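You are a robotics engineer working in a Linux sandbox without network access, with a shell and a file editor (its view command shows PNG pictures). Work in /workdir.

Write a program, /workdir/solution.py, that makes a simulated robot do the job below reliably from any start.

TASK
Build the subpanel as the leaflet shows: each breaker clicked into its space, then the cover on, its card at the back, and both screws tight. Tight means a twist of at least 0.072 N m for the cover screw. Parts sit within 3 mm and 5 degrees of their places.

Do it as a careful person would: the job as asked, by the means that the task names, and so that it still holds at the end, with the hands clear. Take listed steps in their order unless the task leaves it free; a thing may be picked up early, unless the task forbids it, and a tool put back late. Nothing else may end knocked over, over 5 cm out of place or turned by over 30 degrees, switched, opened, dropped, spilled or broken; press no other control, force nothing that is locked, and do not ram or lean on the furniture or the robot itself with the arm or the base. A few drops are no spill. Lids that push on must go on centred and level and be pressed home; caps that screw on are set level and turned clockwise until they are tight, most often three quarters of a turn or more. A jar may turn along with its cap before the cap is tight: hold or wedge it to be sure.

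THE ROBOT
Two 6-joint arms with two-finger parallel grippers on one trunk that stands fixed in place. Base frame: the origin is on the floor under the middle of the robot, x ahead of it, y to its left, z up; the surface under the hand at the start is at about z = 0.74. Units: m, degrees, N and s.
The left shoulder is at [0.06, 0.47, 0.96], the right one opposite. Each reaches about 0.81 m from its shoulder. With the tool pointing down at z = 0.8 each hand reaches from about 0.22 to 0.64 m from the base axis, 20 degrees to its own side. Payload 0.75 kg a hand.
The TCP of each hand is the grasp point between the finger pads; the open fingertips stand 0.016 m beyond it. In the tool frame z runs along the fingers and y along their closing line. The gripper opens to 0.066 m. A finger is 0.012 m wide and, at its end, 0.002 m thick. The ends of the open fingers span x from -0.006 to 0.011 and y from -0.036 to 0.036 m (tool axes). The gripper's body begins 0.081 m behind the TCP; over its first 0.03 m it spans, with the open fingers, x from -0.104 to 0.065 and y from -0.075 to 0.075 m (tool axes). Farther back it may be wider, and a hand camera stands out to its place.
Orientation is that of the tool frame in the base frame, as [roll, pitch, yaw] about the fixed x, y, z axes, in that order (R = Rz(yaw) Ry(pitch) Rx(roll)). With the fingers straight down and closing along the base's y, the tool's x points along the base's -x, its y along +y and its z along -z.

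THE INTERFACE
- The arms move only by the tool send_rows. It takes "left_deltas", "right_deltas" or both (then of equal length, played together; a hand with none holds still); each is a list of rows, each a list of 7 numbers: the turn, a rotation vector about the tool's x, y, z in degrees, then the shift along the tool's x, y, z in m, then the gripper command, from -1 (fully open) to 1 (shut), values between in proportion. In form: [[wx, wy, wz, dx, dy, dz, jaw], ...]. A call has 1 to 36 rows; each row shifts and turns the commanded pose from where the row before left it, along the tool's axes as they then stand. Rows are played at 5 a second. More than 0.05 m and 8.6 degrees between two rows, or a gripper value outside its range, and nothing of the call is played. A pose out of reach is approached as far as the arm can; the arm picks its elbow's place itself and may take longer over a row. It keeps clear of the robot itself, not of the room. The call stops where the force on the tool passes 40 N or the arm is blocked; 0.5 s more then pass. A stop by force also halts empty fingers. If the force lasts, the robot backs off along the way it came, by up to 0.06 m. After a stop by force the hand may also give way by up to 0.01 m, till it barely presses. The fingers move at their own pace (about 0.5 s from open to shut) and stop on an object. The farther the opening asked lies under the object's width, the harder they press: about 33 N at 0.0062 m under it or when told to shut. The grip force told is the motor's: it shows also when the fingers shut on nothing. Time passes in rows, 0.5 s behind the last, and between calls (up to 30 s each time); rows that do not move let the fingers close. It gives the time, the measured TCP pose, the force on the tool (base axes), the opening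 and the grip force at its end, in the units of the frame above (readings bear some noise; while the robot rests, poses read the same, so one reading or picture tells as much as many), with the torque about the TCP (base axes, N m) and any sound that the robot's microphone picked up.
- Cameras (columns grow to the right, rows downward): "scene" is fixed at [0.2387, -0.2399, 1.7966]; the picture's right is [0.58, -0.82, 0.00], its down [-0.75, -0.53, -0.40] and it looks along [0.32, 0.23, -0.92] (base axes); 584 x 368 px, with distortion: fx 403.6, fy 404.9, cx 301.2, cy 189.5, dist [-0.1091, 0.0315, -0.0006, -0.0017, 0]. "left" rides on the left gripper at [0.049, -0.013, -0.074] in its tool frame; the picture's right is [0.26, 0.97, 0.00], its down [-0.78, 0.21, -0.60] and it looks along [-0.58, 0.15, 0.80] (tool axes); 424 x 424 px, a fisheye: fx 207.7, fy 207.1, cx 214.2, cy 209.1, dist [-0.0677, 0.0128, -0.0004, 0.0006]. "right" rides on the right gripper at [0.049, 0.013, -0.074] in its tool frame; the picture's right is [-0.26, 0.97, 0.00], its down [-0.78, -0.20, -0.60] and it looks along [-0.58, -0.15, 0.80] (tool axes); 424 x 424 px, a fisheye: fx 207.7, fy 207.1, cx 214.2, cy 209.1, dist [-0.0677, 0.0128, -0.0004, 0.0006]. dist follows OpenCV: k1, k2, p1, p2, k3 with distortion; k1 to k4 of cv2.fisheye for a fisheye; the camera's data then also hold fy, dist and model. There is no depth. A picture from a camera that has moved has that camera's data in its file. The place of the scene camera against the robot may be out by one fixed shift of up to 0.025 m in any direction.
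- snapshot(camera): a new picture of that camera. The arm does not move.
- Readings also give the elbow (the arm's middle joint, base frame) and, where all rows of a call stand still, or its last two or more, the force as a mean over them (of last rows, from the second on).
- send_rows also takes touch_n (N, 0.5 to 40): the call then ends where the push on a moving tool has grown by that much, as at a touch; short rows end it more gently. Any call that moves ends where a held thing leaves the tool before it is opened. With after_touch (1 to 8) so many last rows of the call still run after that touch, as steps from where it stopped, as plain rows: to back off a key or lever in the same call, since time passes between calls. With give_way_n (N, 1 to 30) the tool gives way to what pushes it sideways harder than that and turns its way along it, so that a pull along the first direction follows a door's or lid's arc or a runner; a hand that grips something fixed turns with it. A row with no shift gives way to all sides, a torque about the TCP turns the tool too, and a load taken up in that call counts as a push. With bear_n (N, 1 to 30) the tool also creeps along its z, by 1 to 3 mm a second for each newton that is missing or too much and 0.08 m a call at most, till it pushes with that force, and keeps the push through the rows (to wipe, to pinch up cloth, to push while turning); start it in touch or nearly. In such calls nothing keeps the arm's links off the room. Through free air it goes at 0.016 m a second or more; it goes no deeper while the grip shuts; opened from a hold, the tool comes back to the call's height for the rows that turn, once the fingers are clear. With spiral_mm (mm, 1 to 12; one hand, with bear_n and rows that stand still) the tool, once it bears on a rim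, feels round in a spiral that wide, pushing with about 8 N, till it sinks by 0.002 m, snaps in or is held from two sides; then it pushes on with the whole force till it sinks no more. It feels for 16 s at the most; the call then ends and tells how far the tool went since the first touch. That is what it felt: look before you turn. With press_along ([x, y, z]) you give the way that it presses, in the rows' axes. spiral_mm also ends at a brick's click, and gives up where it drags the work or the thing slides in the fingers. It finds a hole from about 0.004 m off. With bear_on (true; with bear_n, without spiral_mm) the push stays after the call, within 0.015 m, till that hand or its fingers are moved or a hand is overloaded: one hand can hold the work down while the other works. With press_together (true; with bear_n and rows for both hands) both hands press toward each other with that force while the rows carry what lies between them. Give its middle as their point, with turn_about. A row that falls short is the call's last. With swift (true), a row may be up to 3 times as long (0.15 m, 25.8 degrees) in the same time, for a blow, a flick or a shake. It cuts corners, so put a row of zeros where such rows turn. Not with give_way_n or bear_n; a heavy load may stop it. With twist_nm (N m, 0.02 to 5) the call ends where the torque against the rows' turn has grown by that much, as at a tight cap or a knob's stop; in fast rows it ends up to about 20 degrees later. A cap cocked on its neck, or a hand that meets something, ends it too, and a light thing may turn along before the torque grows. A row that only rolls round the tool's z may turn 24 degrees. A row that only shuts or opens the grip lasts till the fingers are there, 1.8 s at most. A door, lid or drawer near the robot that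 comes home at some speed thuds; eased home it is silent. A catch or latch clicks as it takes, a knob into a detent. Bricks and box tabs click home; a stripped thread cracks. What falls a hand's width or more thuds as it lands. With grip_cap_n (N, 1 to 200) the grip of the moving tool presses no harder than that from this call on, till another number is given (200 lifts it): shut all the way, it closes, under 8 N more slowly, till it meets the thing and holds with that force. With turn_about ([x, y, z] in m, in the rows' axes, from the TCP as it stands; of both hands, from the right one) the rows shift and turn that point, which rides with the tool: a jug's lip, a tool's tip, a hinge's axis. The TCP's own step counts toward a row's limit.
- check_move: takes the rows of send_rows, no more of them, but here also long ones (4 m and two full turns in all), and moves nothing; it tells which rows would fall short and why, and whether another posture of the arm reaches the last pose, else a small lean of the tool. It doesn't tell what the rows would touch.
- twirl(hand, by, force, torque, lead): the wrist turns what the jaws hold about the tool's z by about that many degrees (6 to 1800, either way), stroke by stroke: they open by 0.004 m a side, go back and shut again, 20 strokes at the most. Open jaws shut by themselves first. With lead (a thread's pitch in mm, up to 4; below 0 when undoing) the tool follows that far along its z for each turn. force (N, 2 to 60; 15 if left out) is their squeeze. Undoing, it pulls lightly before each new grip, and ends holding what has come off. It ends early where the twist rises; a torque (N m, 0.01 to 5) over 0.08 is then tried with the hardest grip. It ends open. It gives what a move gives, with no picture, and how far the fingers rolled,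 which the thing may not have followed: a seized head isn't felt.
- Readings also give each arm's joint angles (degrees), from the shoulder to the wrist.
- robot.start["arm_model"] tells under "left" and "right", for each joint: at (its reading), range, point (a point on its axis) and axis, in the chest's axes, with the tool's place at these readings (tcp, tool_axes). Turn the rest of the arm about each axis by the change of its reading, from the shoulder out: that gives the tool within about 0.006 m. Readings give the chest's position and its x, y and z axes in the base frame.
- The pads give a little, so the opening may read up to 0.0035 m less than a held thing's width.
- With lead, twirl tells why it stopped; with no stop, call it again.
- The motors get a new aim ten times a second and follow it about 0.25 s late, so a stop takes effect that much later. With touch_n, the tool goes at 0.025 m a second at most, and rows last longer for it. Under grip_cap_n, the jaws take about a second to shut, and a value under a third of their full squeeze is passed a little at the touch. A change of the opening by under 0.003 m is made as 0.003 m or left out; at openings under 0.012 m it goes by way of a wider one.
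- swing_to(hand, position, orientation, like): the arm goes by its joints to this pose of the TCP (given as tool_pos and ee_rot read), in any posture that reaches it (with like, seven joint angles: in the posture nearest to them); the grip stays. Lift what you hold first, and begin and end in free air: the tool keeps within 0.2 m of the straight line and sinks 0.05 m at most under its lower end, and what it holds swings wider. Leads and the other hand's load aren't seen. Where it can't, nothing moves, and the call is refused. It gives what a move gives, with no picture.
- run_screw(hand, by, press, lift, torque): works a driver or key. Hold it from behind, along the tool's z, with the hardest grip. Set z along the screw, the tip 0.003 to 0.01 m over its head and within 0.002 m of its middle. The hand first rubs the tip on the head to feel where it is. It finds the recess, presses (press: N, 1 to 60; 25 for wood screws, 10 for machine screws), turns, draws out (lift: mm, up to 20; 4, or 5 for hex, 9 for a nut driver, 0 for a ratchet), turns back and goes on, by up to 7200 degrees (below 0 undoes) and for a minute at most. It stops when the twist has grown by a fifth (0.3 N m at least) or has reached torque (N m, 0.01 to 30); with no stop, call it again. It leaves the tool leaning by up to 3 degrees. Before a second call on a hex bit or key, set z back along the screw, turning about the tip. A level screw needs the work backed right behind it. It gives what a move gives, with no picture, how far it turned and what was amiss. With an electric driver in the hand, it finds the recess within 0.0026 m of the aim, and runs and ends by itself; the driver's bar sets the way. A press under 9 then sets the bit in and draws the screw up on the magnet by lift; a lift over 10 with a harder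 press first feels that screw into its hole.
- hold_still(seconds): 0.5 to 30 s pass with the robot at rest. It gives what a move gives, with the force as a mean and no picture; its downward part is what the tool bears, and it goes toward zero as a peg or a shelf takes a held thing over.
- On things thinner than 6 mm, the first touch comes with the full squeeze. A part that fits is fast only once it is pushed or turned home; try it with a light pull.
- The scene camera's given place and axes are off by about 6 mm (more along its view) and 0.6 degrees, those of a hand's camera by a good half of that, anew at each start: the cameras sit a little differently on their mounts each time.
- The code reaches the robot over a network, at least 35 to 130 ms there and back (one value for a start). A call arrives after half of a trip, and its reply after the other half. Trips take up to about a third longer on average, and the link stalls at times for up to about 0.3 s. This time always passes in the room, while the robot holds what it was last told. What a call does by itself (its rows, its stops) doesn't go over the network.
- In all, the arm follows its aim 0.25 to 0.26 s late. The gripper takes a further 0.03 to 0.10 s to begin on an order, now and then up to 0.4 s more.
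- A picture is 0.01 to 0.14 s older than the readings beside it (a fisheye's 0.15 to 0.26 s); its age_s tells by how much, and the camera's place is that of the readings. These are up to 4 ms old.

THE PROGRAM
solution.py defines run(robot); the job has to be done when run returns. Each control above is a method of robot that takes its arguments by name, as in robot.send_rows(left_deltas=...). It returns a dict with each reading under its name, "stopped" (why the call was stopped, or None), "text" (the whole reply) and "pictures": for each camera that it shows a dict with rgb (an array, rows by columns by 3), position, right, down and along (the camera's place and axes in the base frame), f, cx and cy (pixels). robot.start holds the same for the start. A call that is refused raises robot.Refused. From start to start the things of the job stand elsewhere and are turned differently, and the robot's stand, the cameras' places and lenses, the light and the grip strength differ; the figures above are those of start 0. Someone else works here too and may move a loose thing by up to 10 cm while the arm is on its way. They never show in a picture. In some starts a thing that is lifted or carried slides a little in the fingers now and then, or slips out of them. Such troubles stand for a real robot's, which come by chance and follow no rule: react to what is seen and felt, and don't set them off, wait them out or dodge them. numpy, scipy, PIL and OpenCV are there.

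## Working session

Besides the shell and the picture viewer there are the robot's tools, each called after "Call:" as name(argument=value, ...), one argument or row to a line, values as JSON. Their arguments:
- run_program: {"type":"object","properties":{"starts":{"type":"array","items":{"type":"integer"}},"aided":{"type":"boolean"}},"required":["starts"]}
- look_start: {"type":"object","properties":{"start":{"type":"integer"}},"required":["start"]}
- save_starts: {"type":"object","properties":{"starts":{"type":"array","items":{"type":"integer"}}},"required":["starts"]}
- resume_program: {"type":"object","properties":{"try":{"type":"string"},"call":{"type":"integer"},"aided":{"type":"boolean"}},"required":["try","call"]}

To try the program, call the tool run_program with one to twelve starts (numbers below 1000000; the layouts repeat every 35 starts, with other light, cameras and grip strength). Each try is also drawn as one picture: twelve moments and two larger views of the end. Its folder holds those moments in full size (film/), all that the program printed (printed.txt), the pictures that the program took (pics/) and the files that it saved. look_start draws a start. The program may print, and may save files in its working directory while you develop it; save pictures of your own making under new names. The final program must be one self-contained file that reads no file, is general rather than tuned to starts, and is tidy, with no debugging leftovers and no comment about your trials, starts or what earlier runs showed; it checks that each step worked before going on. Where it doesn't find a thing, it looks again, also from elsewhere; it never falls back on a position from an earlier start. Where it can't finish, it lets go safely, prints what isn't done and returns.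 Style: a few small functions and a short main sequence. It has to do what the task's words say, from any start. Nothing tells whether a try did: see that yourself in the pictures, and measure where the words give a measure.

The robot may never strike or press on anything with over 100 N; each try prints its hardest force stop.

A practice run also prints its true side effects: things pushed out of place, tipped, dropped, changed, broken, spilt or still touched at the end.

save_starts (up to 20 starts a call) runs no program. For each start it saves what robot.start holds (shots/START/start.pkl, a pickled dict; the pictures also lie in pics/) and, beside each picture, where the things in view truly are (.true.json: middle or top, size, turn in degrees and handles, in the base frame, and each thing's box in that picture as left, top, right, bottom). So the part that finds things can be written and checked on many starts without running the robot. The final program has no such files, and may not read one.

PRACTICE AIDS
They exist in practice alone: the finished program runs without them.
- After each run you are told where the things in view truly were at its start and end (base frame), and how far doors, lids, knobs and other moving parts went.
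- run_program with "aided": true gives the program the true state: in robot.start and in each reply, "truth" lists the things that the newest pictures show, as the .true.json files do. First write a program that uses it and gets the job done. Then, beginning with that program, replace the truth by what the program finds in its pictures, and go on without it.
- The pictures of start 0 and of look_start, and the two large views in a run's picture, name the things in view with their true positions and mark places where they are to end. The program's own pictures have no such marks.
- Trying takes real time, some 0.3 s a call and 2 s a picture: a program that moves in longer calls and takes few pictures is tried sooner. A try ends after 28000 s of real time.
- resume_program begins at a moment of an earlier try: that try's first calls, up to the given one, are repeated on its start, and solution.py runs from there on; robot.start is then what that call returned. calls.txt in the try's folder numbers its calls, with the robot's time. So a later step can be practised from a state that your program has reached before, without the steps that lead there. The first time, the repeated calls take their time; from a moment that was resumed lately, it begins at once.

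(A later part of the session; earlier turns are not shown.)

```bash
cd /workdir; mkdir -p v; cat > up.py <<'E'
import sys,cv2
# up.py in out scale [x0 y0 x1 y1]
a=cv2.imread(sys.argv[1]); s=float(sys.argv[3])
if len(sys.argv)>4:
    x0,y0,x1,y1=map(int,sys.argv[4:8]); a=a[y0:y1,x0:x1]
cv2.imwrite(sys.argv[2],cv2.resize(a,None,fx=s,fy=s,interpolation=cv2.INTER_CUBIC))
E
python3 up.py shots/0/pics/000_scene.png v/a.png 4.5 180 30 540 350
python3 up.py shots/0/pics/000_right.png v/b.png 3
python3 - <<'E'
import json
for s in range(35):
    t=json.load(open(f'shots/{s}/pics/000_scene.true.json'))['things']
    print(s, json.load(open(f'shots/{s}/pics/000_scene.json'))['position'])
    for x in sorted(t,key=lambda x:x['name']): print('   ',x['name'],x['centre'],x['yaw'],x['tilt'],x['size'],x['foot_top_z'][0])
E
```

```text
0 [0.2387, -0.2399, 1.7966]
    double breaker [0.686, -0.311, 0.765] -64.0 90 [0.05, 0.076, 0.083] 0.74
    panel cover [0.714, 0.253, 0.756] -107.0 0 [0.278, 0.168, 0.033] 0.74
    panel screwdriver [0.465, -0.1, 0.755] -112.0 0 [0.204, 0.034, 0.031] 0.74
    single breaker [0.526, 0.136, 0.752] 10.0 90 [0.025, 0.076, 0.083] 0.74
    single breaker [0.524, -0.308, 0.752] -4.0 90 [0.025, 0.076, 0.083] 0.74
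    single breaker [0.415, 0.16, 0.752] -102.0 90 [0.025, 0.076, 0.083] 0.74
    single breaker [0.529, -0.392, 0.782] -98.0 0 [0.025, 0.076, 0.083] 0.74
    single breaker [0.532, 0.278, 0.752] -2.0 90 [0.025, 0.076, 0.083] 0.74
    single breaker [0.549, -0.47, 0.752] 169.0 90 [0.025, 0.076, 0.083] 0.74
    subpanel box [0.62, -0.1, 0.777] -90.0 0 [0.27, 0.16, 0.074] 0.74
1 [0.2917, -0.0276, 1.8438]
    cover screw holder [0.6, -0.33, 0.749] -90.0 0 [0.08, 0.038, 0.019] 0.74
    double breaker [0.64, -0.21, 0.765] 104.0 90 [0.05, 0.076, 0.083] 0.74
    panel cover [0.64, 0.417, 0.756] 0.0 0 [0.278, 0.168, 0.033] 0.74
    panel screwdriver [0.403, 0.045, 0.755] -83.0 0 [0.204, 0.034, 0.031] 0.74
    single breaker [0.507, 0.195, 0.782] -70.0 0 [0.025, 0.076, 0.083] 0.74
    single breaker [0.363, -0.173, 0.752] 145.0 90 [0.025, 0.076, 0.083] 0.74
    single breaker [0.472, 0.241, 0.752] 10.0 90 [0.025, 0.076, 0.083] 0.74
    single breaker [0.512, -0.278, 0.782] -89.0 0 [0.025, 0.076, 0.083] 0.74
    single breaker [0.336, 0.227, 0.752] -45.0 90 [0.025, 0.076, 0.083] 0.74
    single breaker [0.413, -0.386, 0.752] 157.0 90 [0.025, 0.076, 0.083] 0.74
    subpanel box [0.57, 0.0, 0.777] -90.0 0 [0.27, 0.16, 0.074] 0.74
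2 [0.22, -0.0747, 1.8377]
    cover screw holder [0.6, -0.43, 0.749] -90.0 0 [0.08, 0.038, 0.019] 0.74
    double breaker [0.625, -0.319, 0.765] -59.0 90 [0.05, 0.076, 0.083] 0.74
    leaflet [0.824, -0.161, 0.873] -100.0 0 [0.42, 0.193, 0.265] 0.74
    panel cover [0.721, 0.273, 0.756] 86.0 0 [0.278, 0.168, 0.033] 0.74
    panel screwdriver [0.403, -0.123, 0.755] -91.0 0 [0.204, 0.034, 0.031] 0.74
    single breaker [0.419, 0.079, 0.752] 177.0 90 [0.025, 0.076, 0.083] 0.74
    single breaker [0.505, -0.304, 0.782] -60.0 0 [0.025, 0.076, 0.083] 0.74
    single breaker [0.449, 0.179, 0.752] -95.0 90 [0.025, 0.076, 0.083] 0.74
    single breaker [0.404, -0.274, 0.782] -64.0 0 [0.025, 0.076, 0.083] 0.74
    single breaker [0.403, 0.308, 0.752] 115.0 90 [0.025, 0.076, 0.083] 0.74
    single breaker [0.515, -0.456, 0.752] -91.0 90 [0.025, 0.076, 0.083] 0.74
    subpanel box [0.57, -0.1, 0.777] -90.0 0 [0.27, 0.16, 0.074] 0.74
3 [0.222, -0.2582, 1.8511]
    double breaker [0.613, -0.279, 0.765] -103.0 90 [0.05, 0.076, 0.083] 0.74
    panel cover [0.741, 0.255, 0.756] -93.0 0 [0.278, 0.168, 0.033] 0.74
    panel screwdriver [0.417, -0.093, 0.755] -91.0 0 [0.204, 0.034, 0.031] 0.74
    single breaker [0.351, 0.072, 0.752] 170.0 90 [0.025, 0.076, 0.083] 0.74
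    single breaker [0.318, -0.172, 0.752] 159.0 90 [0.025, 0.076, 0.083] 0.74
    single breaker [0.577, 0.188, 0.752] 107.0 90 [0.025, 0.076, 0.083] 0.74
    single breaker [0.449, -0.383, 0.752] -173.0 90 [0.025, 0.076, 0.083] 0.74
    single breaker [0.4, 0.312, 0.752] 80.0 90 [0.025, 0.076, 0.083] 0.74
    single breaker [0.437, -0.539, 0.752] -62.0 90 [0.025, 0.076, 0.083] 0.74
    subpanel box [0.57, -0.1, 0.777] -90.0 0 [0.27, 0.16, 0.074] 0.74
4 [0.1102, -0.2842, 1.7782]
    cover screw holder [0.6, -0.38, 0.749] -90.0 0 [0.08, 0.038, 0.019] 0.74
    double breaker [0.674, -0.262, 0.765] -18.0 90 [0.05, 0.076, 0.083] 0.74
    panel cover [0.635, 0.265, 0.756] -90.0 0 [0.278, 0.168, 0.033] 0.74
    panel screwdriver [0.386, -0.062, 0.755] -120.0 0 [0.204, 0.034, 0.031] 0.74
    single breaker [0.295, 0.106, 0.752] 69.0 90 [0.025, 0.076, 0.083] 0.74
    single breaker [0.422, -0.227, 0.752] 67.0 90 [0.025, 0.076, 0.083] 0.74
    single breaker [0.478, 0.252, 0.752] -140.0 90 [0.025, 0.076, 0.083] 0.74
    single breaker [0.494, -0.338, 0.752] 177.0 90 [0.025, 0.076, 0.083] 0.74
    single breaker [0.356, 0.305, 0.752] -93.0 90 [0.025, 0.076, 0.083] 0.74
    single breaker [0.436, -0.473, 0.752] 33.0 90 [0.025, 0.076, 0.083] 0.74
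    subpanel box [0.57, -0.05, 0.777] -90.0 0 [0.27, 0.16, 0.074] 0.74
5 [0.2465, -0.1913, 1.8245]
    cover screw [0.478, -0.481, 0.743] -78.0 82 [0.009, 0.009, 0.022] 0.736
    double breaker [0.648, -0.27, 0.765] -49.0 90 [0.05, 0.076, 0.083] 0.74
    panel cover [0.702, 0.285, 0.756] -89.0 0 [0.278, 0.168, 0.033] 0.74
    panel screwdriver [0.438, -0.062, 0.755] -83.0 0 [0.204, 0.034, 0.031] 0.74
    single breaker [0.343, 0.03, 0.752] -104.0 90 [0.025, 0.076, 0.083] 0.74
    single breaker [0.549, -0.226, 0.752] -85.0 90 [0.025, 0.076, 0.083] 0.74
    single breaker [0.533, 0.19, 0.752] -68.0 90 [0.025, 0.076, 0.083] 0.74
    single breaker [0.327, -0.242, 0.752] -122.0 90 [0.025, 0.076, 0.083] 0.74
    single breaker [0.341, 0.327, 0.752] -124.0 90 [0.025, 0.076, 0.083] 0.74
    single breaker [0.394, -0.374, 0.752] -22.0 90 [0.025, 0.076, 0.083] 0.74
    subpanel box [0.57, -0.05, 0.777] -90.0 0 [0.27, 0.16, 0.074] 0.74
6 [0.2783, -0.1775, 1.8327]
    cover screw [0.513, -0.333, 0.743] 21.0 82 [0.009, 0.009, 0.022] 0.736
    double breaker [0.642, -0.28, 0.765] 80.0 90 [0.05, 0.076, 0.083] 0.74
    panel cover [0.689, 0.294, 0.756] -102.0 0 [0.278, 0.168, 0.033] 0.74
    panel screwdriver [0.43, -0.07, 0.755] -97.0 0 [0.204, 0.034, 0.031] 0.74
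    single breaker [0.373, 0.123, 0.752] 110.0 90 [0.025, 0.076, 0.083] 0.74
    single breaker [0.52, -0.253, 0.752] 103.0 90 [0.025, 0.076, 0.083] 0.74
    single breaker [0.478, 0.249, 0.752] -9.0 90 [0.025, 0.076, 0.083] 0.74
    single breaker [0.327, -0.194, 0.752] 89.0 90 [0.025, 0.076, 0.083] 0.74
    single breaker [0.34, 0.293, 0.752] -40.0 90 [0.025, 0.076, 0.083] 0.74
    single breaker [0.314, -0.357, 0.752] 168.0 90 [0.025, 0.076, 0.083] 0.74
    subpanel box [0.57, -0.05, 0.777] -90.0 0 [0.27, 0.16, 0.074] 0.74
7 [0.296, 0.0679, 1.8106]
    cover screw [0.471, -0.311, 0.743] -93.0 82 [0.009, 0.009, 0.022] 0.736
    double breaker [0.659, -0.274, 0.765] 166.0 90 [0.05, 0.076, 0.083] 0.74
    panel cover [0.72, 0.295, 0.756] -103.0 0 [0.278, 0.168, 0.033] 0.74
    panel screwdriver [0.479, -0.048, 0.755] -104.0 0 [0.204, 0.034, 0.031] 0.74
    single breaker [0.52, 0.16, 0.752] 140.0 90 [0.025, 0.076, 0.083] 0.74
    single breaker [0.553, -0.229, 0.752] 9.0 90 [0.025, 0.076, 0.083] 0.74
    single breaker [0.348, 0.125, 0.752] 51.0 90 [0.025, 0.076, 0.083] 0.74
    single breaker [0.354, -0.255, 0.752] 128.0 90 [0.025, 0.076, 0.083] 0.74
    single breaker [0.506, 0.295, 0.752] 124.0 90 [0.025, 0.076, 0.083] 0.74
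    single breaker [0.488, -0.384, 0.752] -94.0 90 [0.025, 0.076, 0.083] 0.74
    subpanel box [0.62, -0.05, 0.777] -90.0 0 [0.27, 0.16, 0.074] 0.74
8 [0.2397, -0.1965, 1.8584]
    cover screw [0.454, -0.438, 0.743] 98.0 82 [0.009, 0.009, 0.022] 0.736
    double breaker [0.595, -0.357, 0.765] -44.0 90 [0.05, 0.076, 0.083] 0.74
    panel cover [0.7, 0.253, 0.756] 71.0 0 [0.278, 0.168, 0.033] 0.74
    panel screwdriver [0.452, -0.116, 0.755] -90.0 0 [0.204, 0.034, 0.031] 0.74
    single breaker [0.349, -0.031, 0.752] -85.0 90 [0.025, 0.076, 0.083] 0.74
    single breaker [0.302, -0.222, 0.752] -32.0 90 [0.025, 0.076, 0.083] 0.74
    single breaker [0.437, 0.117, 0.782] -91.0 0 [0.025, 0.076, 0.083] 0.74
    single breaker [0.352, -0.362, 0.752] -80.0 90 [0.025, 0.076, 0.083] 0.74
    single breaker [0.329, 0.179, 0.752] 27.0 90 [0.025, 0.076, 0.083] 0.74
    single breaker [0.47, -0.511, 0.782] -74.0 0 [0.025, 0.076, 0.083] 0.74
    subpanel box [0.57, -0.15, 0.777] -90.0 0 [0.27, 0.16, 0.074] 0.74
9 [0.127, -0.1802, 2.1931]
    cover screw [0.503, -0.297, 0.743] -96.0 82 [0.009, 0.009, 0.022] 0.736
    double breaker [0.613, -0.316, 0.765] 175.0 90 [0.05, 0.076, 0.083] 0.74
    panel cover [0.72, 0.277, 0.756] 103.0 0 [0.278, 0.168, 0.033] 0.74
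    panel screwdriver [0.403, -0.065, 0.755] -94.0 0 [0.204, 0.034, 0.031] 0.74
    single breaker [0.465, 0.123, 0.752] 179.0 90 [0.025, 0.076, 0.083] 0.74
    single breaker [0.307, -0.146, 0.752] 20.0 90 [0.025, 0.076, 0.083] 0.74
    single breaker [0.552, 0.222, 0.782] -81.0 0 [0.025, 0.076, 0.083] 0.74
    single breaker [0.317, -0.344, 0.752] 9.0 90 [0.025, 0.076, 0.083] 0.74
    single breaker [0.357, 0.271, 0.752] 122.0 90 [0.025, 0.076, 0.083] 0.74
    single breaker [0.364, -0.507, 0.752] -15.0 90 [0.025, 0.076, 0.083] 0.74
    subpanel box [0.57, -0.1, 0.777] -90.0 0 [0.27, 0.16, 0.074] 0.74
10 [0.0272, -0.7726, 1.3979]
    cover screw [0.476, -0.471, 0.743] -149.0 82 [0.009, 0.009, 0.022] 0.736
    cover screw [0.568, -0.511, 0.743] -7.0 82 [0.009, 0.009, 0.022] 0.736
    double breaker [0.657, -0.304, 0.765] -128.0 90 [0.05, 0.076, 0.083] 0.74
    panel cover [0.653, 0.235, 0.756] -93.0 0 [0.278, 0.168, 0.033] 0.74
    panel screwdriver [0.398, -0.133, 0.755] -106.0 0 [0.204, 0.034, 0.031] 0.74
    single breaker [0.495, 0.086, 0.752] 102.0 90 [0.025, 0.076, 0.083] 0.74
    single breaker [0.535, -0.326, 0.752] 114.0 90 [0.025, 0.076, 0.083] 0.74
    single breaker [0.385, 0.149, 0.752] 20.0 90 [0.025, 0.076, 0.083] 0.74
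    single breaker [0.389, -0.309, 0.752] 24.0 90 [0.025, 0.076, 0.083] 0.74
    single breaker [0.462, 0.334, 0.752] 73.0 90 [0.025, 0.076, 0.083] 0.74
    single breaker [0.397, -0.52, 0.752] -75.0 90 [0.025, 0.076, 0.083] 0.74
    subpanel box [0.57, -0.1, 0.777] -90.0 0 [0.27, 0.16, 0.074] 0.74
11 [0.1907, -0.1718, 1.8256]
    double breaker [0.554, -0.278, 0.765] -175.0 90 [0.05, 0.076, 0.083] 0.74
    panel cover [0.659, 0.299, 0.756] -78.0 0 [0.278, 0.168, 0.033] 0.74
    panel screwdriver [0.448, -0.045, 0.755] -93.0 0 [0.204, 0.034, 0.031] 0.74
    single breaker [0.326, 0.089, 0.752] -173.0 90 [0.025, 0.076, 0.083] 0.74
    single breaker [0.363, -0.261, 0.752] 156.0 90 [0.025, 0.076, 0.083] 0.74
    single breaker [0.487, 0.171, 0.782] -106.0 0 [0.025, 0.076, 0.083] 0.74
    single breaker [0.478, -0.317, 0.782] 2.0 0 [0.025, 0.076, 0.083] 0.74
    single breaker [0.384, 0.289, 0.752] -174.0 90 [0.025, 0.076, 0.083] 0.74
    single breaker [0.513, -0.459, 0.752] 174.0 90 [0.025, 0.076, 0.083] 0.74
    subpanel box [0.57, -0.05, 0.777] -90.0 0 [0.27, 0.16, 0.074] 0.74
12 [0.2073, 0.1268, 1.8301]
    double breaker [0.649, -0.295, 0.765] 90.0 90 [0.05, 0.076, 0.083] 0.74
    panel cover [0.628, 0.336, 0.756] 170.0 0 [0.278, 0.168, 0.033] 0.74
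    panel screwdriver [0.414, -0.086, 0.755] -103.0 0 [0.204, 0.034, 0.031] 0.74
    single breaker [0.397, 0.133, 0.782] -120.0 0 [0.025, 0.076, 0.083] 0.74
    single breaker [0.298, -0.157, 0.752] -137.0 90 [0.025, 0.076, 0.083] 0.74
    single breaker [0.28, 0.065, 0.752] 170.0 90 [0.025, 0.076, 0.083] 0.74
    single breaker [0.46, -0.329, 0.752] -121.0 90 [0.025, 0.076, 0.083] 0.74
    single breaker [0.604, 0.173, 0.782] 103.0 0 [0.025, 0.076, 0.083] 0.74
    single breaker [0.412, -0.486, 0.752] -144.0 90 [0.025, 0.076, 0.083] 0.74
    subpanel box [0.57, -0.05, 0.777] -90.0 0 [0.27, 0.16, 0.074] 0.74
13 [0.2449, -0.16, 1.8376]
    cover screw [0.495, -0.347, 0.743] -70.0 82 [0.009, 0.009, 0.022] 0.736
    double breaker [0.61, -0.247, 0.765] -83.0 90 [0.05, 0.076, 0.083] 0.74
    panel cover [0.683, 0.28, 0.756] -159.0 0 [0.278, 0.168, 0.033] 0.74
    panel screwdriver [0.441, -0.097, 0.755] -81.0 0 [0.204, 0.034, 0.031] 0.74
    single breaker [0.41, 0.102, 0.782] -75.0 0 [0.025, 0.076, 0.083] 0.74
    single breaker [0.344, -0.206, 0.752] -84.0 90 [0.025, 0.076, 0.083] 0.74
    single breaker [0.329, 0.193, 0.752] -109.0 90 [0.025, 0.076, 0.083] 0.74
    single breaker [0.417, -0.342, 0.752] -80.0 90 [0.025, 0.076, 0.083] 0.74
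    single breaker [0.455, 0.244, 0.752] 60.0 90 [0.025, 0.076, 0.083] 0.74
    single breaker [0.495, -0.521, 0.752] 103.0 90 [0.025, 0.076, 0.083] 0.74
    subpanel box [0.57, -0.05, 0.777] -90.0 0 [0.27, 0.16, 0.074] 0.74
14 [0.2933, -0.8755, 1.3695]
    cover screw [0.534, -0.433, 0.743] 148.0 82 [0.009, 0.009, 0.022] 0.736
    cover screw [0.571, -0.392, 0.743] -75.0 82 [0.009, 0.009, 0.022] 0.736
    double breaker [0.613, -0.309, 0.765] -10.0 90 [0.05, 0.076, 0.083] 0.74
    panel cover [0.728, 0.271, 0.756] 120.0 0 [0.278, 0.168, 0.033] 0.74
    panel screwdriver [0.433, -0.091, 0.755] -58.0 0 [0.204, 0.034, 0.031] 0.74
    single breaker [0.524, 0.134, 0.752] 161.0 90 [0.025, 0.076, 0.083] 0.74
    single breaker [0.424, -0.26, 0.752] -22.0 90 [0.025, 0.076, 0.083] 0.74
    single breaker [0.388, 0.065, 0.782] -51.0 0 [0.025, 0.076, 0.083] 0.74
    single breaker [0.463, -0.369, 0.752] -173.0 90 [0.025, 0.076, 0.083] 0.74
    single breaker [0.499, 0.286, 0.752] -89.0 90 [0.025, 0.076, 0.083] 0.74
    single breaker [0.381, -0.515, 0.752] 98.0 90 [0.025, 0.076, 0.083] 0.74
    subpanel box [0.62, -0.1, 0.777] -90.0 0 [0.27, 0.16, 0.074] 0.74
15 [0.1177, -0.2224, 1.8007]
    cover screw [0.53, -0.389, 0.743] 54.0 82 [0.009, 0.009, 0.022] 0.737
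    cover screw holder [0.6, -0.43, 0.749] -90.0 0 [0.08, 0.038, 0.019] 0.74
    double breaker [0.644, -0.302, 0.765] 178.0 90 [0.05, 0.076, 0.083] 0.74
    panel cover [0.69, 0.241, 0.756] -93.0 0 [0.278, 0.168, 0.033] 0.74
    panel screwdriver [0.408, -0.1, 0.755] -91.0 0 [0.204, 0.034, 0.031] 0.74
    single breaker [0.314, -0.004, 0.752] -120.0 90 [0.025, 0.076, 0.083] 0.74
    single breaker [0.391, -0.237, 0.782] -83.0 0 [0.025, 0.076, 0.083] 0.74
    single breaker [0.518, 0.129, 0.752] -44.0 90 [0.025, 0.076, 0.083] 0.74
    single breaker [0.416, -0.336, 0.782] -102.0 0 [0.025, 0.076, 0.083] 0.74
    single breaker [0.387, 0.159, 0.752] 44.0 90 [0.025, 0.076, 0.083] 0.74
    single breaker [0.459, -0.487, 0.752] -64.0 90 [0.025, 0.076, 0.083] 0.74
    subpanel box [0.57, -0.1, 0.777] -90.0 0 [0.27, 0.16, 0.074] 0.74
16 [0.2459, -0.3004, 1.9174]
    cover screw holder [0.6, -0.28, 0.749] -90.0 0 [0.08, 0.038, 0.019] 0.74
    double breaker [0.665, -0.193, 0.765] -1.0 90 [0.05, 0.076, 0.083] 0.74
    panel cover [0.684, 0.424, 0.756] -114.0 0 [0.278, 0.168, 0.033] 0.74
    panel screwdriver [0.436, 0.049, 0.755] -89.0 0 [0.204, 0.034, 0.031] 0.74
    single breaker [0.439, 0.285, 0.782] -88.0 0 [0.025, 0.076, 0.083] 0.74
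    single breaker [0.385, -0.124, 0.782] -73.0 0 [0.025, 0.076, 0.083] 0.74
    single breaker [0.324, 0.193, 0.752] -52.0 90 [0.025, 0.076, 0.083] 0.74
    single breaker [0.518, -0.194, 0.752] -101.0 90 [0.025, 0.076, 0.083] 0.74
    single breaker [0.435, 0.427, 0.752] 30.0 90 [0.025, 0.076, 0.083] 0.74
    single breaker [0.437, -0.346, 0.752] 107.0 90 [0.025, 0.076, 0.083] 0.74
17 [0.2796, -0.1631, 1.8139]
    cover screw holder [0.6, -0.38, 0.749] -90.0 0 [0.08, 0.038, 0.019] 0.74
    double breaker [0.651, -0.267, 0.765] -111.0 90 [0.05, 0.076, 0.083] 0.74
    panel cover [0.715, 0.246, 0.756] -11.0 0 [0.278, 0.168, 0.033] 0.74
    panel screwdriver [0.435, -0.122, 0.755] -92.0 0 [0.204, 0.034, 0.031] 0.74
    single breaker [0.296, 0.061, 0.752] -169.0 90 [0.025, 0.076, 0.083] 0.74
    single breaker [0.346, -0.12, 0.752] -60.0 90 [0.025, 0.076, 0.083] 0.74
    single breaker [0.513, 0.195, 0.752] -178.0 90 [0.025, 0.076, 0.083] 0.74
    single breaker [0.412, -0.333, 0.752] 154.0 90 [0.025, 0.076, 0.083] 0.74
    single breaker [0.475, 0.301, 0.752] -103.0 90 [0.025, 0.076, 0.083] 0.74
    single breaker [0.329, -0.465, 0.752] 167.0 90 [0.025, 0.076, 0.083] 0.74
    subpanel box [0.57, -0.05, 0.777] -90.0 0 [0.27, 0.16, 0.074] 0.74
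18 [0.2164, -0.4569, 1.8412]
    double breaker [0.671, -0.256, 0.765] -29.0 90 [0.05, 0.076, 0.083] 0.74
    panel cover [0.627, 0.263, 0.756] -85.0 0 [0.278, 0.168, 0.033] 0.74
    panel screwdriver [0.455, -0.038, 0.755] -90.0 0 [0.204, 0.034, 0.031] 0.74
    single breaker [0.343, 0.077, 0.752] -37.0 90 [0.025, 0.076, 0.083] 0.74
    single breaker [0.533, -0.252, 0.752] -17.0 90 [0.025, 0.076, 0.083] 0.74
    single breaker [0.403, 0.198, 0.782] -113.0 0 [0.025, 0.076, 0.083] 0.74
    single breaker [0.43, -0.266, 0.752] 84.0 90 [0.025, 0.076, 0.083] 0.74
    single breaker [0.381, 0.306, 0.752] -23.0 90 [0.025, 0.076, 0.083] 0.74
    single breaker [0.465, -0.429, 0.752] -18.0 90 [0.025, 0.076, 0.083] 0.74
19 [0.2838, -0.1728, 1.8396]
    cover screw [0.622, -0.48, 0.76] -121.0 0 [0.009, 0.009, 0.022] 0.749
    double breaker [0.662, -0.371, 0.765] 144.0 90 [0.05, 0.076, 0.083] 0.74
    panel cover [0.613, 0.196, 0.756] -65.0 0 [0.278, 0.168, 0.033] 0.74
    panel screwdriver [0.435, -0.147, 0.755] -89.0 0 [0.204, 0.034, 0.031] 0.74
    single breaker [0.349, -0.021, 0.752] -89.0 90 [0.025, 0.076, 0.083] 0.74
    single breaker [0.46, -0.342, 0.752] -92.0 90 [0.025, 0.076, 0.083] 0.74
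    single breaker [0.384, 0.082, 0.752] 115.0 90 [0.025, 0.076, 0.083] 0.74
    single breaker [0.492, -0.416, 0.782] -90.0 0 [0.025, 0.076, 0.083] 0.74
    single breaker [0.386, 0.217, 0.752] 179.0 90 [0.025, 0.076, 0.083] 0.74
    single breaker [0.479, -0.529, 0.752] -151.0 90 [0.025, 0.076, 0.083] 0.74
    subpanel box [0.57, -0.15, 0.777] -90.0 0 [0.27, 0.16, 0.074] 0.74
20 [0.1742, -0.0971, 1.8541]
    cover screw [0.738, -0.388, 0.743] 117.0 82 [0.009, 0.009, 0.022] 0.737
    cover screw holder [0.6, -0.33, 0.749] -90.0 0 [0.08, 0.038, 0.019] 0.74
    double breaker [0.662, -0.231, 0.765] -180.0 90 [0.05, 0.076, 0.083] 0.74
    panel cover [0.647, 0.319, 0.756] -92.0 0 [0.278, 0.168, 0.033] 0.74
    panel screwdriver [0.424, -0.025, 0.755] -77.0 0 [0.204, 0.034, 0.031] 0.74
    single breaker [0.415, 0.198, 0.752] -105.0 90 [0.025, 0.076, 0.083] 0.74
    single breaker [0.469, -0.204, 0.752] 144.0 90 [0.025, 0.076, 0.083] 0.74
    single breaker [0.499, 0.324, 0.752] -160.0 90 [0.025, 0.076, 0.083] 0.74
    single breaker [0.419, -0.282, 0.782] -100.0 0 [0.025, 0.076, 0.083] 0.74
    single breaker [0.381, 0.388, 0.752] 109.0 90 [0.025, 0.076, 0.083] 0.74
    single breaker [0.533, -0.324, 0.752] -4.0 90 [0.025, 0.076, 0.083] 0.74
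    subpanel box [0.57, 0.0, 0.777] -90.0 0 [0.27, 0.16, 0.074] 0.74
21 [0.2184, -0.234, 1.8342]
    double breaker [0.688, -0.289, 0.765] 31.0 90 [0.05, 0.076, 0.083] 0.74
    panel cover [0.684, 0.367, 0.756] -3.0 0 [0.278, 0.168, 0.033] 0.74
    panel screwdriver [0.399, -0.047, 0.755] -92.0 0 [0.204, 0.034, 0.031] 0.74
    single breaker [0.538, 0.173, 0.752] -148.0 90 [0.025, 0.076, 0.083] 0.74
    single breaker [0.564, -0.252, 0.752] -77.0 90 [0.025, 0.076, 0.083] 0.74
    single breaker [0.387, 0.145, 0.752] -156.0 90 [0.025, 0.076, 0.083] 0.74
    single breaker [0.381, -0.313, 0.752] -153.0 90 [0.025, 0.076, 0.083] 0.74
    single breaker [0.377, 0.392, 0.752] 0.0 90 [0.025, 0.076, 0.083] 0.74
    single breaker [0.443, -0.482, 0.752] 154.0 90 [0.025, 0.076, 0.083] 0.74
    subpanel box [0.57, -0.05, 0.777] -90.0 0 [0.27, 0.16, 0.074] 0.74
22 [0.1029, 0.3071, 2.1372]
    double breaker [0.659, -0.247, 0.765] 96.0 90 [0.05, 0.076, 0.083] 0.74
    panel cover [0.681, 0.33, 0.756] -110.0 0 [0.278, 0.168, 0.033] 0.74
    panel screwdriver [0.455, -0.039, 0.755] -89.0 0 [0.204, 0.034, 0.031] 0.74
    single breaker [0.347, 0.043, 0.752] 115.0 90 [0.025, 0.076, 0.083] 0.74
    single breaker [0.372, -0.252, 0.752] -26.0 90 [0.025, 0.076, 0.083] 0.74
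    single breaker [0.374, 0.236, 0.752] -140.0 90 [0.025, 0.076, 0.083] 0.74
    single breaker [0.495, -0.272, 0.752] -11.0 90 [0.025, 0.076, 0.083] 0.74
    single breaker [0.466, 0.378, 0.752] -73.0 90 [0.025, 0.076, 0.083] 0.74
    single breaker [0.37, -0.455, 0.752] -106.0 90 [0.025, 0.076, 0.083] 0.74
    subpanel box [0.57, -0.05, 0.777] -90.0 0 [0.27, 0.16, 0.074] 0.74
23 [0.1977, 0.0046, 1.8621]
    double breaker [0.583, -0.253, 0.765] -92.0 90 [0.05, 0.076, 0.083] 0.74
    panel cover [0.659, 0.343, 0.756] -96.0 0 [0.278, 0.168, 0.033] 0.74
    panel screwdriver [0.435, -0.025, 0.755] -101.0 0 [0.204, 0.034, 0.031] 0.74
    single breaker [0.385, 0.15, 0.752] -54.0 90 [0.025, 0.076, 0.083] 0.74
    single breaker [0.361, -0.207, 0.752] -83.0 90 [0.025, 0.076, 0.083] 0.74
    single breaker [0.533, 0.16, 0.782] -92.0 0 [0.025, 0.076, 0.083] 0.74
    single breaker [0.392, -0.286, 0.782] -93.0 0 [0.025, 0.076, 0.083] 0.74
    single breaker [0.328, 0.299, 0.752] -71.0 90 [0.025, 0.076, 0.083] 0.74
    single breaker [0.35, -0.449, 0.752] 76.0 90 [0.025, 0.076, 0.083] 0.74
    subpanel box [0.57, -0.05, 0.777] -90.0 0 [0.27, 0.16, 0.074] 0.74
24 [0.2481, -0.3055, 1.8727]
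    double breaker [0.626, -0.339, 0.782] -89.0 0 [0.05, 0.076, 0.083] 0.74
    panel cover [0.61, 0.206, 0.756] -98.0 0 [0.278, 0.168, 0.033] 0.74
    panel screwdriver [0.406, -0.179, 0.755] -80.0 0 [0.204, 0.034, 0.031] 0.74
    single breaker [0.432, 0.029, 0.752] -17.0 90 [0.025, 0.076, 0.083] 0.74
    single breaker [0.444, -0.338, 0.782] -68.0 0 [0.025, 0.076, 0.083] 0.74
    single breaker [0.29, 0.05, 0.752] -38.0 90 [0.025, 0.076, 0.083] 0.74
    single breaker [0.471, -0.44, 0.752] 64.0 90 [0.025, 0.076, 0.083] 0.74
    single breaker [0.378, 0.175, 0.752] 155.0 90 [0.025, 0.076, 0.083] 0.74
    single breaker [0.43, -0.567, 0.752] 117.0 90 [0.025, 0.076, 0.083] 0.74
    subpanel box [0.57, -0.15, 0.777] -90.0 0 [0.27, 0.16, 0.074] 0.74
25 [0.279, -0.1546, 1.8591]
    cover screw [0.596, -0.424, 0.743] -128.0 82 [0.009, 0.009, 0.022] 0.736
    cover screw [0.508, -0.45, 0.743] 149.0 82 [0.009, 0.009, 0.022] 0.736
    double breaker [0.651, -0.309, 0.765] 116.0 90 [0.05, 0.076, 0.083] 0.74
    panel cover [0.713, 0.26, 0.756] -97.0 0 [0.278, 0.168, 0.033] 0.74
    panel screwdriver [0.472, -0.038, 0.755] -89.0 0 [0.204, 0.034, 0.031] 0.74
    single breaker [0.376, 0.118, 0.752] -98.0 90 [0.025, 0.076, 0.083] 0.74
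    single breaker [0.388, -0.24, 0.752] -120.0 90 [0.025, 0.076, 0.083] 0.74
    single breaker [0.554, 0.131, 0.752] -92.0 90 [0.025, 0.076, 0.083] 0.74
    single breaker [0.52, -0.335, 0.752] 168.0 90 [0.025, 0.076, 0.083] 0.74
    single breaker [0.349, 0.257, 0.752] 10.0 90 [0.025, 0.076, 0.083] 0.74
    single breaker [0.462, -0.525, 0.752] 94.0 90 [0.025, 0.076, 0.083] 0.74
26 [0.0887, -0.0605, 1.7759]
    double breaker [0.67, -0.282, 0.765] 5.0 90 [0.05, 0.076, 0.083] 0.74
    panel cover [0.647, 0.283, 0.756] -89.0 0 [0.278, 0.168, 0.033] 0.74
    panel screwdriver [0.435, -0.046, 0.755] -103.0 0 [0.204, 0.034, 0.031] 0.74
    single breaker [0.312, 0.039, 0.752] 74.0 90 [0.025, 0.076, 0.083] 0.74
    single breaker [0.371, -0.243, 0.752] -49.0 90 [0.025, 0.076, 0.083] 0.74
    single breaker [0.505, 0.157, 0.752] 90.0 90 [0.025, 0.076, 0.083] 0.74
    single breaker [0.497, -0.274, 0.782] -70.0 0 [0.025, 0.076, 0.083] 0.74
    single breaker [0.441, 0.367, 0.752] -124.0 90 [0.025, 0.076, 0.083] 0.74
    single breaker [0.41, -0.402, 0.752] -142.0 90 [0.025, 0.076, 0.083] 0.74
    subpanel box [0.57, -0.05, 0.777] -90.0 0 [0.27, 0.16, 0.074] 0.74
27 [0.225, -0.3694, 1.8634]
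    double breaker [0.67, -0.351, 0.765] -60.0 90 [0.05, 0.076, 0.083] 0.74
    panel cover [0.691, 0.284, 0.756] 100.0 0 [0.278, 0.168, 0.033] 0.74
    panel screwdriver [0.385, -0.148, 0.755] -62.0 0 [0.204, 0.034, 0.031] 0.74
    single breaker [0.491, 0.092, 0.752] -145.0 90 [0.025, 0.076, 0.083] 0.74
    single breaker [0.383, -0.318, 0.782] -115.0 0 [0.025, 0.076, 0.083] 0.74
    single breaker [0.303, 0.087, 0.752] -51.0 90 [0.025, 0.076, 0.083] 0.74
    single breaker [0.448, -0.451, 0.752] 121.0 90 [0.025, 0.076, 0.083] 0.74
    single breaker [0.287, 0.175, 0.752] -121.0 90 [0.025, 0.076, 0.083] 0.74
    single breaker [0.446, -0.574, 0.752] 24.0 90 [0.025, 0.076, 0.083] 0.74
    subpanel box [0.57, -0.15, 0.777] -90.0 0 [0.27, 0.16, 0.074] 0.74
28 [0.1398, -0.2428, 2.2189]
    cover screw holder [0.6, -0.43, 0.749] -90.0 0 [0.08, 0.038, 0.019] 0.74
    double breaker [0.695, -0.251, 0.765] -14.0 90 [0.05, 0.076, 0.083] 0.74
    panel cover [0.678, 0.252, 0.756] -82.0 0 [0.278, 0.168, 0.033] 0.74
    panel screwdriver [0.452, -0.133, 0.755] -94.0 0 [0.204, 0.034, 0.031] 0.74
    single breaker [0.424, 0.078, 0.752] 33.0 90 [0.025, 0.076, 0.083] 0.74
    single breaker [0.341, -0.186, 0.752] 127.0 90 [0.025, 0.076, 0.083] 0.74
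    single breaker [0.517, 0.17, 0.782] 169.0 0 [0.025, 0.076, 0.083] 0.74
    single breaker [0.499, -0.329, 0.752] 151.0 90 [0.025, 0.076, 0.083] 0.74
    single breaker [0.471, 0.299, 0.752] -51.0 90 [0.025, 0.076, 0.083] 0.74
    single breaker [0.419, -0.515, 0.752] -175.0 90 [0.025, 0.076, 0.083] 0.74
    subpanel box [0.57, -0.1, 0.777] -90.0 0 [0.27, 0.16, 0.074] 0.74
29 [0.2724, -0.1054, 1.8557]
    double breaker [0.649, -0.234, 0.765] 179.0 90 [0.05, 0.076, 0.083] 0.74
    panel cover [0.609, 0.383, 0.756] -101.0 0 [0.278, 0.168, 0.033] 0.74
    panel screwdriver [0.407, -0.017, 0.755] -84.0 0 [0.204, 0.034, 0.031] 0.74
    single breaker [0.413, 0.145, 0.782] -95.0 0 [0.025, 0.076, 0.083] 0.74
    single breaker [0.536, -0.212, 0.752] -100.0 90 [0.025, 0.076, 0.083] 0.74
    single breaker [0.322, 0.167, 0.752] 15.0 90 [0.025, 0.076, 0.083] 0.74
    single breaker [0.475, -0.295, 0.752] 45.0 90 [0.025, 0.076, 0.083] 0.74
    single breaker [0.394, 0.336, 0.752] -7.0 90 [0.025, 0.076, 0.083] 0.74
    single breaker [0.306, -0.199, 0.752] -134.0 90 [0.025, 0.076, 0.083] 0.74
    subpanel box [0.57, 0.0, 0.777] -90.0 0 [0.27, 0.16, 0.074] 0.74
30 [0.1337, -0.0505, 1.7596]
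    cover screw [0.548, -0.256, 0.743] -88.0 82 [0.009, 0.009, 0.022] 0.736
    cover screw [0.418, -0.205, 0.743] -155.0 82 [0.009, 0.009, 0.022] 0.736
    cover screw holder [0.6, -0.28, 0.749] -90.0 0 [0.08, 0.038, 0.019] 0.74
    double breaker [0.636, -0.172, 0.765] -100.0 90 [0.05, 0.076, 0.083] 0.74
    panel cover [0.662, 0.391, 0.756] -78.0 0 [0.278, 0.168, 0.033] 0.74
    panel screwdriver [0.418, -0.003, 0.755] -92.0 0 [0.204, 0.034, 0.031] 0.74
    single breaker [0.487, 0.248, 0.782] -63.0 0 [0.025, 0.076, 0.083] 0.74
    single breaker [0.503, -0.149, 0.752] 96.0 90 [0.025, 0.076, 0.083] 0.74
    single breaker [0.346, 0.228, 0.752] 153.0 90 [0.025, 0.076, 0.083] 0.74
    single breaker [0.293, -0.124, 0.752] -95.0 90 [0.025, 0.076, 0.083] 0.74
    single breaker [0.401, 0.364, 0.752] -26.0 90 [0.025, 0.076, 0.083] 0.74
    single breaker [0.396, -0.296, 0.752] 2.0 90 [0.025, 0.076, 0.083] 0.74
    subpanel box [0.57, 0.05, 0.777] -90.0 0 [0.27, 0.16, 0.074] 0.74
31 [0.0064, -0.0829, 1.883]
    cover screw holder [0.6, -0.28, 0.749] -90.0 0 [0.08, 0.038, 0.019] 0.74
    double breaker [0.58, -0.17, 0.765] 57.0 90 [0.05, 0.076, 0.083] 0.74
    panel cover [0.672, 0.395, 0.756] -106.0 0 [0.278, 0.168, 0.033] 0.74
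    single breaker [0.276, 0.093, 0.752] 71.0 90 [0.025, 0.076, 0.083] 0.74
    single breaker [0.32, -0.066, 0.752] 179.0 90 [0.025, 0.076, 0.083] 0.74
    single breaker [0.427, 0.314, 0.752] -159.0 90 [0.025, 0.076, 0.083] 0.74
    single breaker [0.297, -0.22, 0.752] 111.0 90 [0.025, 0.076, 0.083] 0.74
    single breaker [0.421, 0.425, 0.752] -92.0 90 [0.025, 0.076, 0.083] 0.74
    single breaker [0.423, -0.234, 0.752] 19.0 90 [0.025, 0.076, 0.083] 0.74
32 [0.2261, -0.2014, 1.8686]
    cover screw [0.483, -0.368, 0.743] -151.0 82 [0.009, 0.009, 0.022] 0.736
    double breaker [0.589, -0.297, 0.765] -130.0 90 [0.05, 0.076, 0.083] 0.74
    panel cover [0.626, 0.239, 0.756] -82.0 0 [0.278, 0.168, 0.033] 0.74
    panel screwdriver [0.439, -0.102, 0.755] -90.0 0 [0.204, 0.034, 0.031] 0.74
    single breaker [0.301, -0.061, 0.752] -128.0 90 [0.025, 0.076, 0.083] 0.74
    single breaker [0.411, -0.281, 0.752] 142.0 90 [0.025, 0.076, 0.083] 0.74
    single breaker [0.418, 0.178, 0.752] 178.0 90 [0.025, 0.076, 0.083] 0.74
    single breaker [0.329, -0.397, 0.752] -5.0 90 [0.025, 0.076, 0.083] 0.74
    single breaker [0.288, 0.17, 0.752] -101.0 90 [0.025, 0.076, 0.083] 0.74
    single breaker [0.467, -0.44, 0.752] -180.0 90 [0.025, 0.076, 0.083] 0.74
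    subpanel box [0.57, -0.1, 0.777] -90.0 0 [0.27, 0.16, 0.074] 0.74
33 [0.1901, -0.2225, 1.7907]
    cover screw [0.538, -0.319, 0.743] -115.0 82 [0.009, 0.009, 0.022] 0.736
    double breaker [0.633, -0.272, 0.765] -139.0 90 [0.05, 0.076, 0.083] 0.74
    panel cover [0.668, 0.314, 0.756] -177.0 0 [0.278, 0.168, 0.033] 0.74
    panel screwdriver [0.417, 0.057, 0.755] -109.0 0 [0.204, 0.034, 0.031] 0.74
    single breaker [0.542, 0.155, 0.782] -70.0 0 [0.025, 0.076, 0.083] 0.74
    single breaker [0.524, -0.244, 0.752] -165.0 90 [0.025, 0.076, 0.083] 0.74
    single breaker [0.299, 0.103, 0.752] -89.0 90 [0.025, 0.076, 0.083] 0.74
    single breaker [0.414, -0.185, 0.782] -82.0 0 [0.025, 0.076, 0.083] 0.74
    single breaker [0.31, 0.179, 0.752] 89.0 90 [0.025, 0.076, 0.083] 0.74
    single breaker [0.399, -0.399, 0.752] -16.0 90 [0.025, 0.076, 0.083] 0.74
    subpanel box [0.57, -0.05, 0.777] -90.0 0 [0.27, 0.16, 0.074] 0.74
34 [0.1559, -0.1634, 1.7893]
    double breaker [0.678, -0.258, 0.765] 108.0 90 [0.05, 0.076, 0.083] 0.74
    panel cover [0.689, 0.287, 0.756] -92.0 0 [0.278, 0.168, 0.033] 0.74
    panel screwdriver [0.438, -0.082, 0.755] -99.0 0 [0.204, 0.034, 0.031] 0.74
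    single breaker [0.538, 0.216, 0.752] -176.0 90 [0.025, 0.076, 0.083] 0.74
    single breaker [0.337, -0.141, 0.752] 153.0 90 [0.025, 0.076, 0.083] 0.74
    single breaker [0.359, 0.139, 0.752] -48.0 90 [0.025, 0.076, 0.083] 0.74
    single breaker [0.399, -0.294, 0.782] -70.0 0 [0.025, 0.076, 0.083] 0.74
    single breaker [0.382, 0.286, 0.752] 105.0 90 [0.025, 0.076, 0.083] 0.74
    single breaker [0.476, -0.434, 0.752] -173.0 90 [0.025, 0.076, 0.083] 0.74
    subpanel box [0.57, -0.05, 0.777] -90.0 0 [0.27, 0.16, 0.074] 0.74
```

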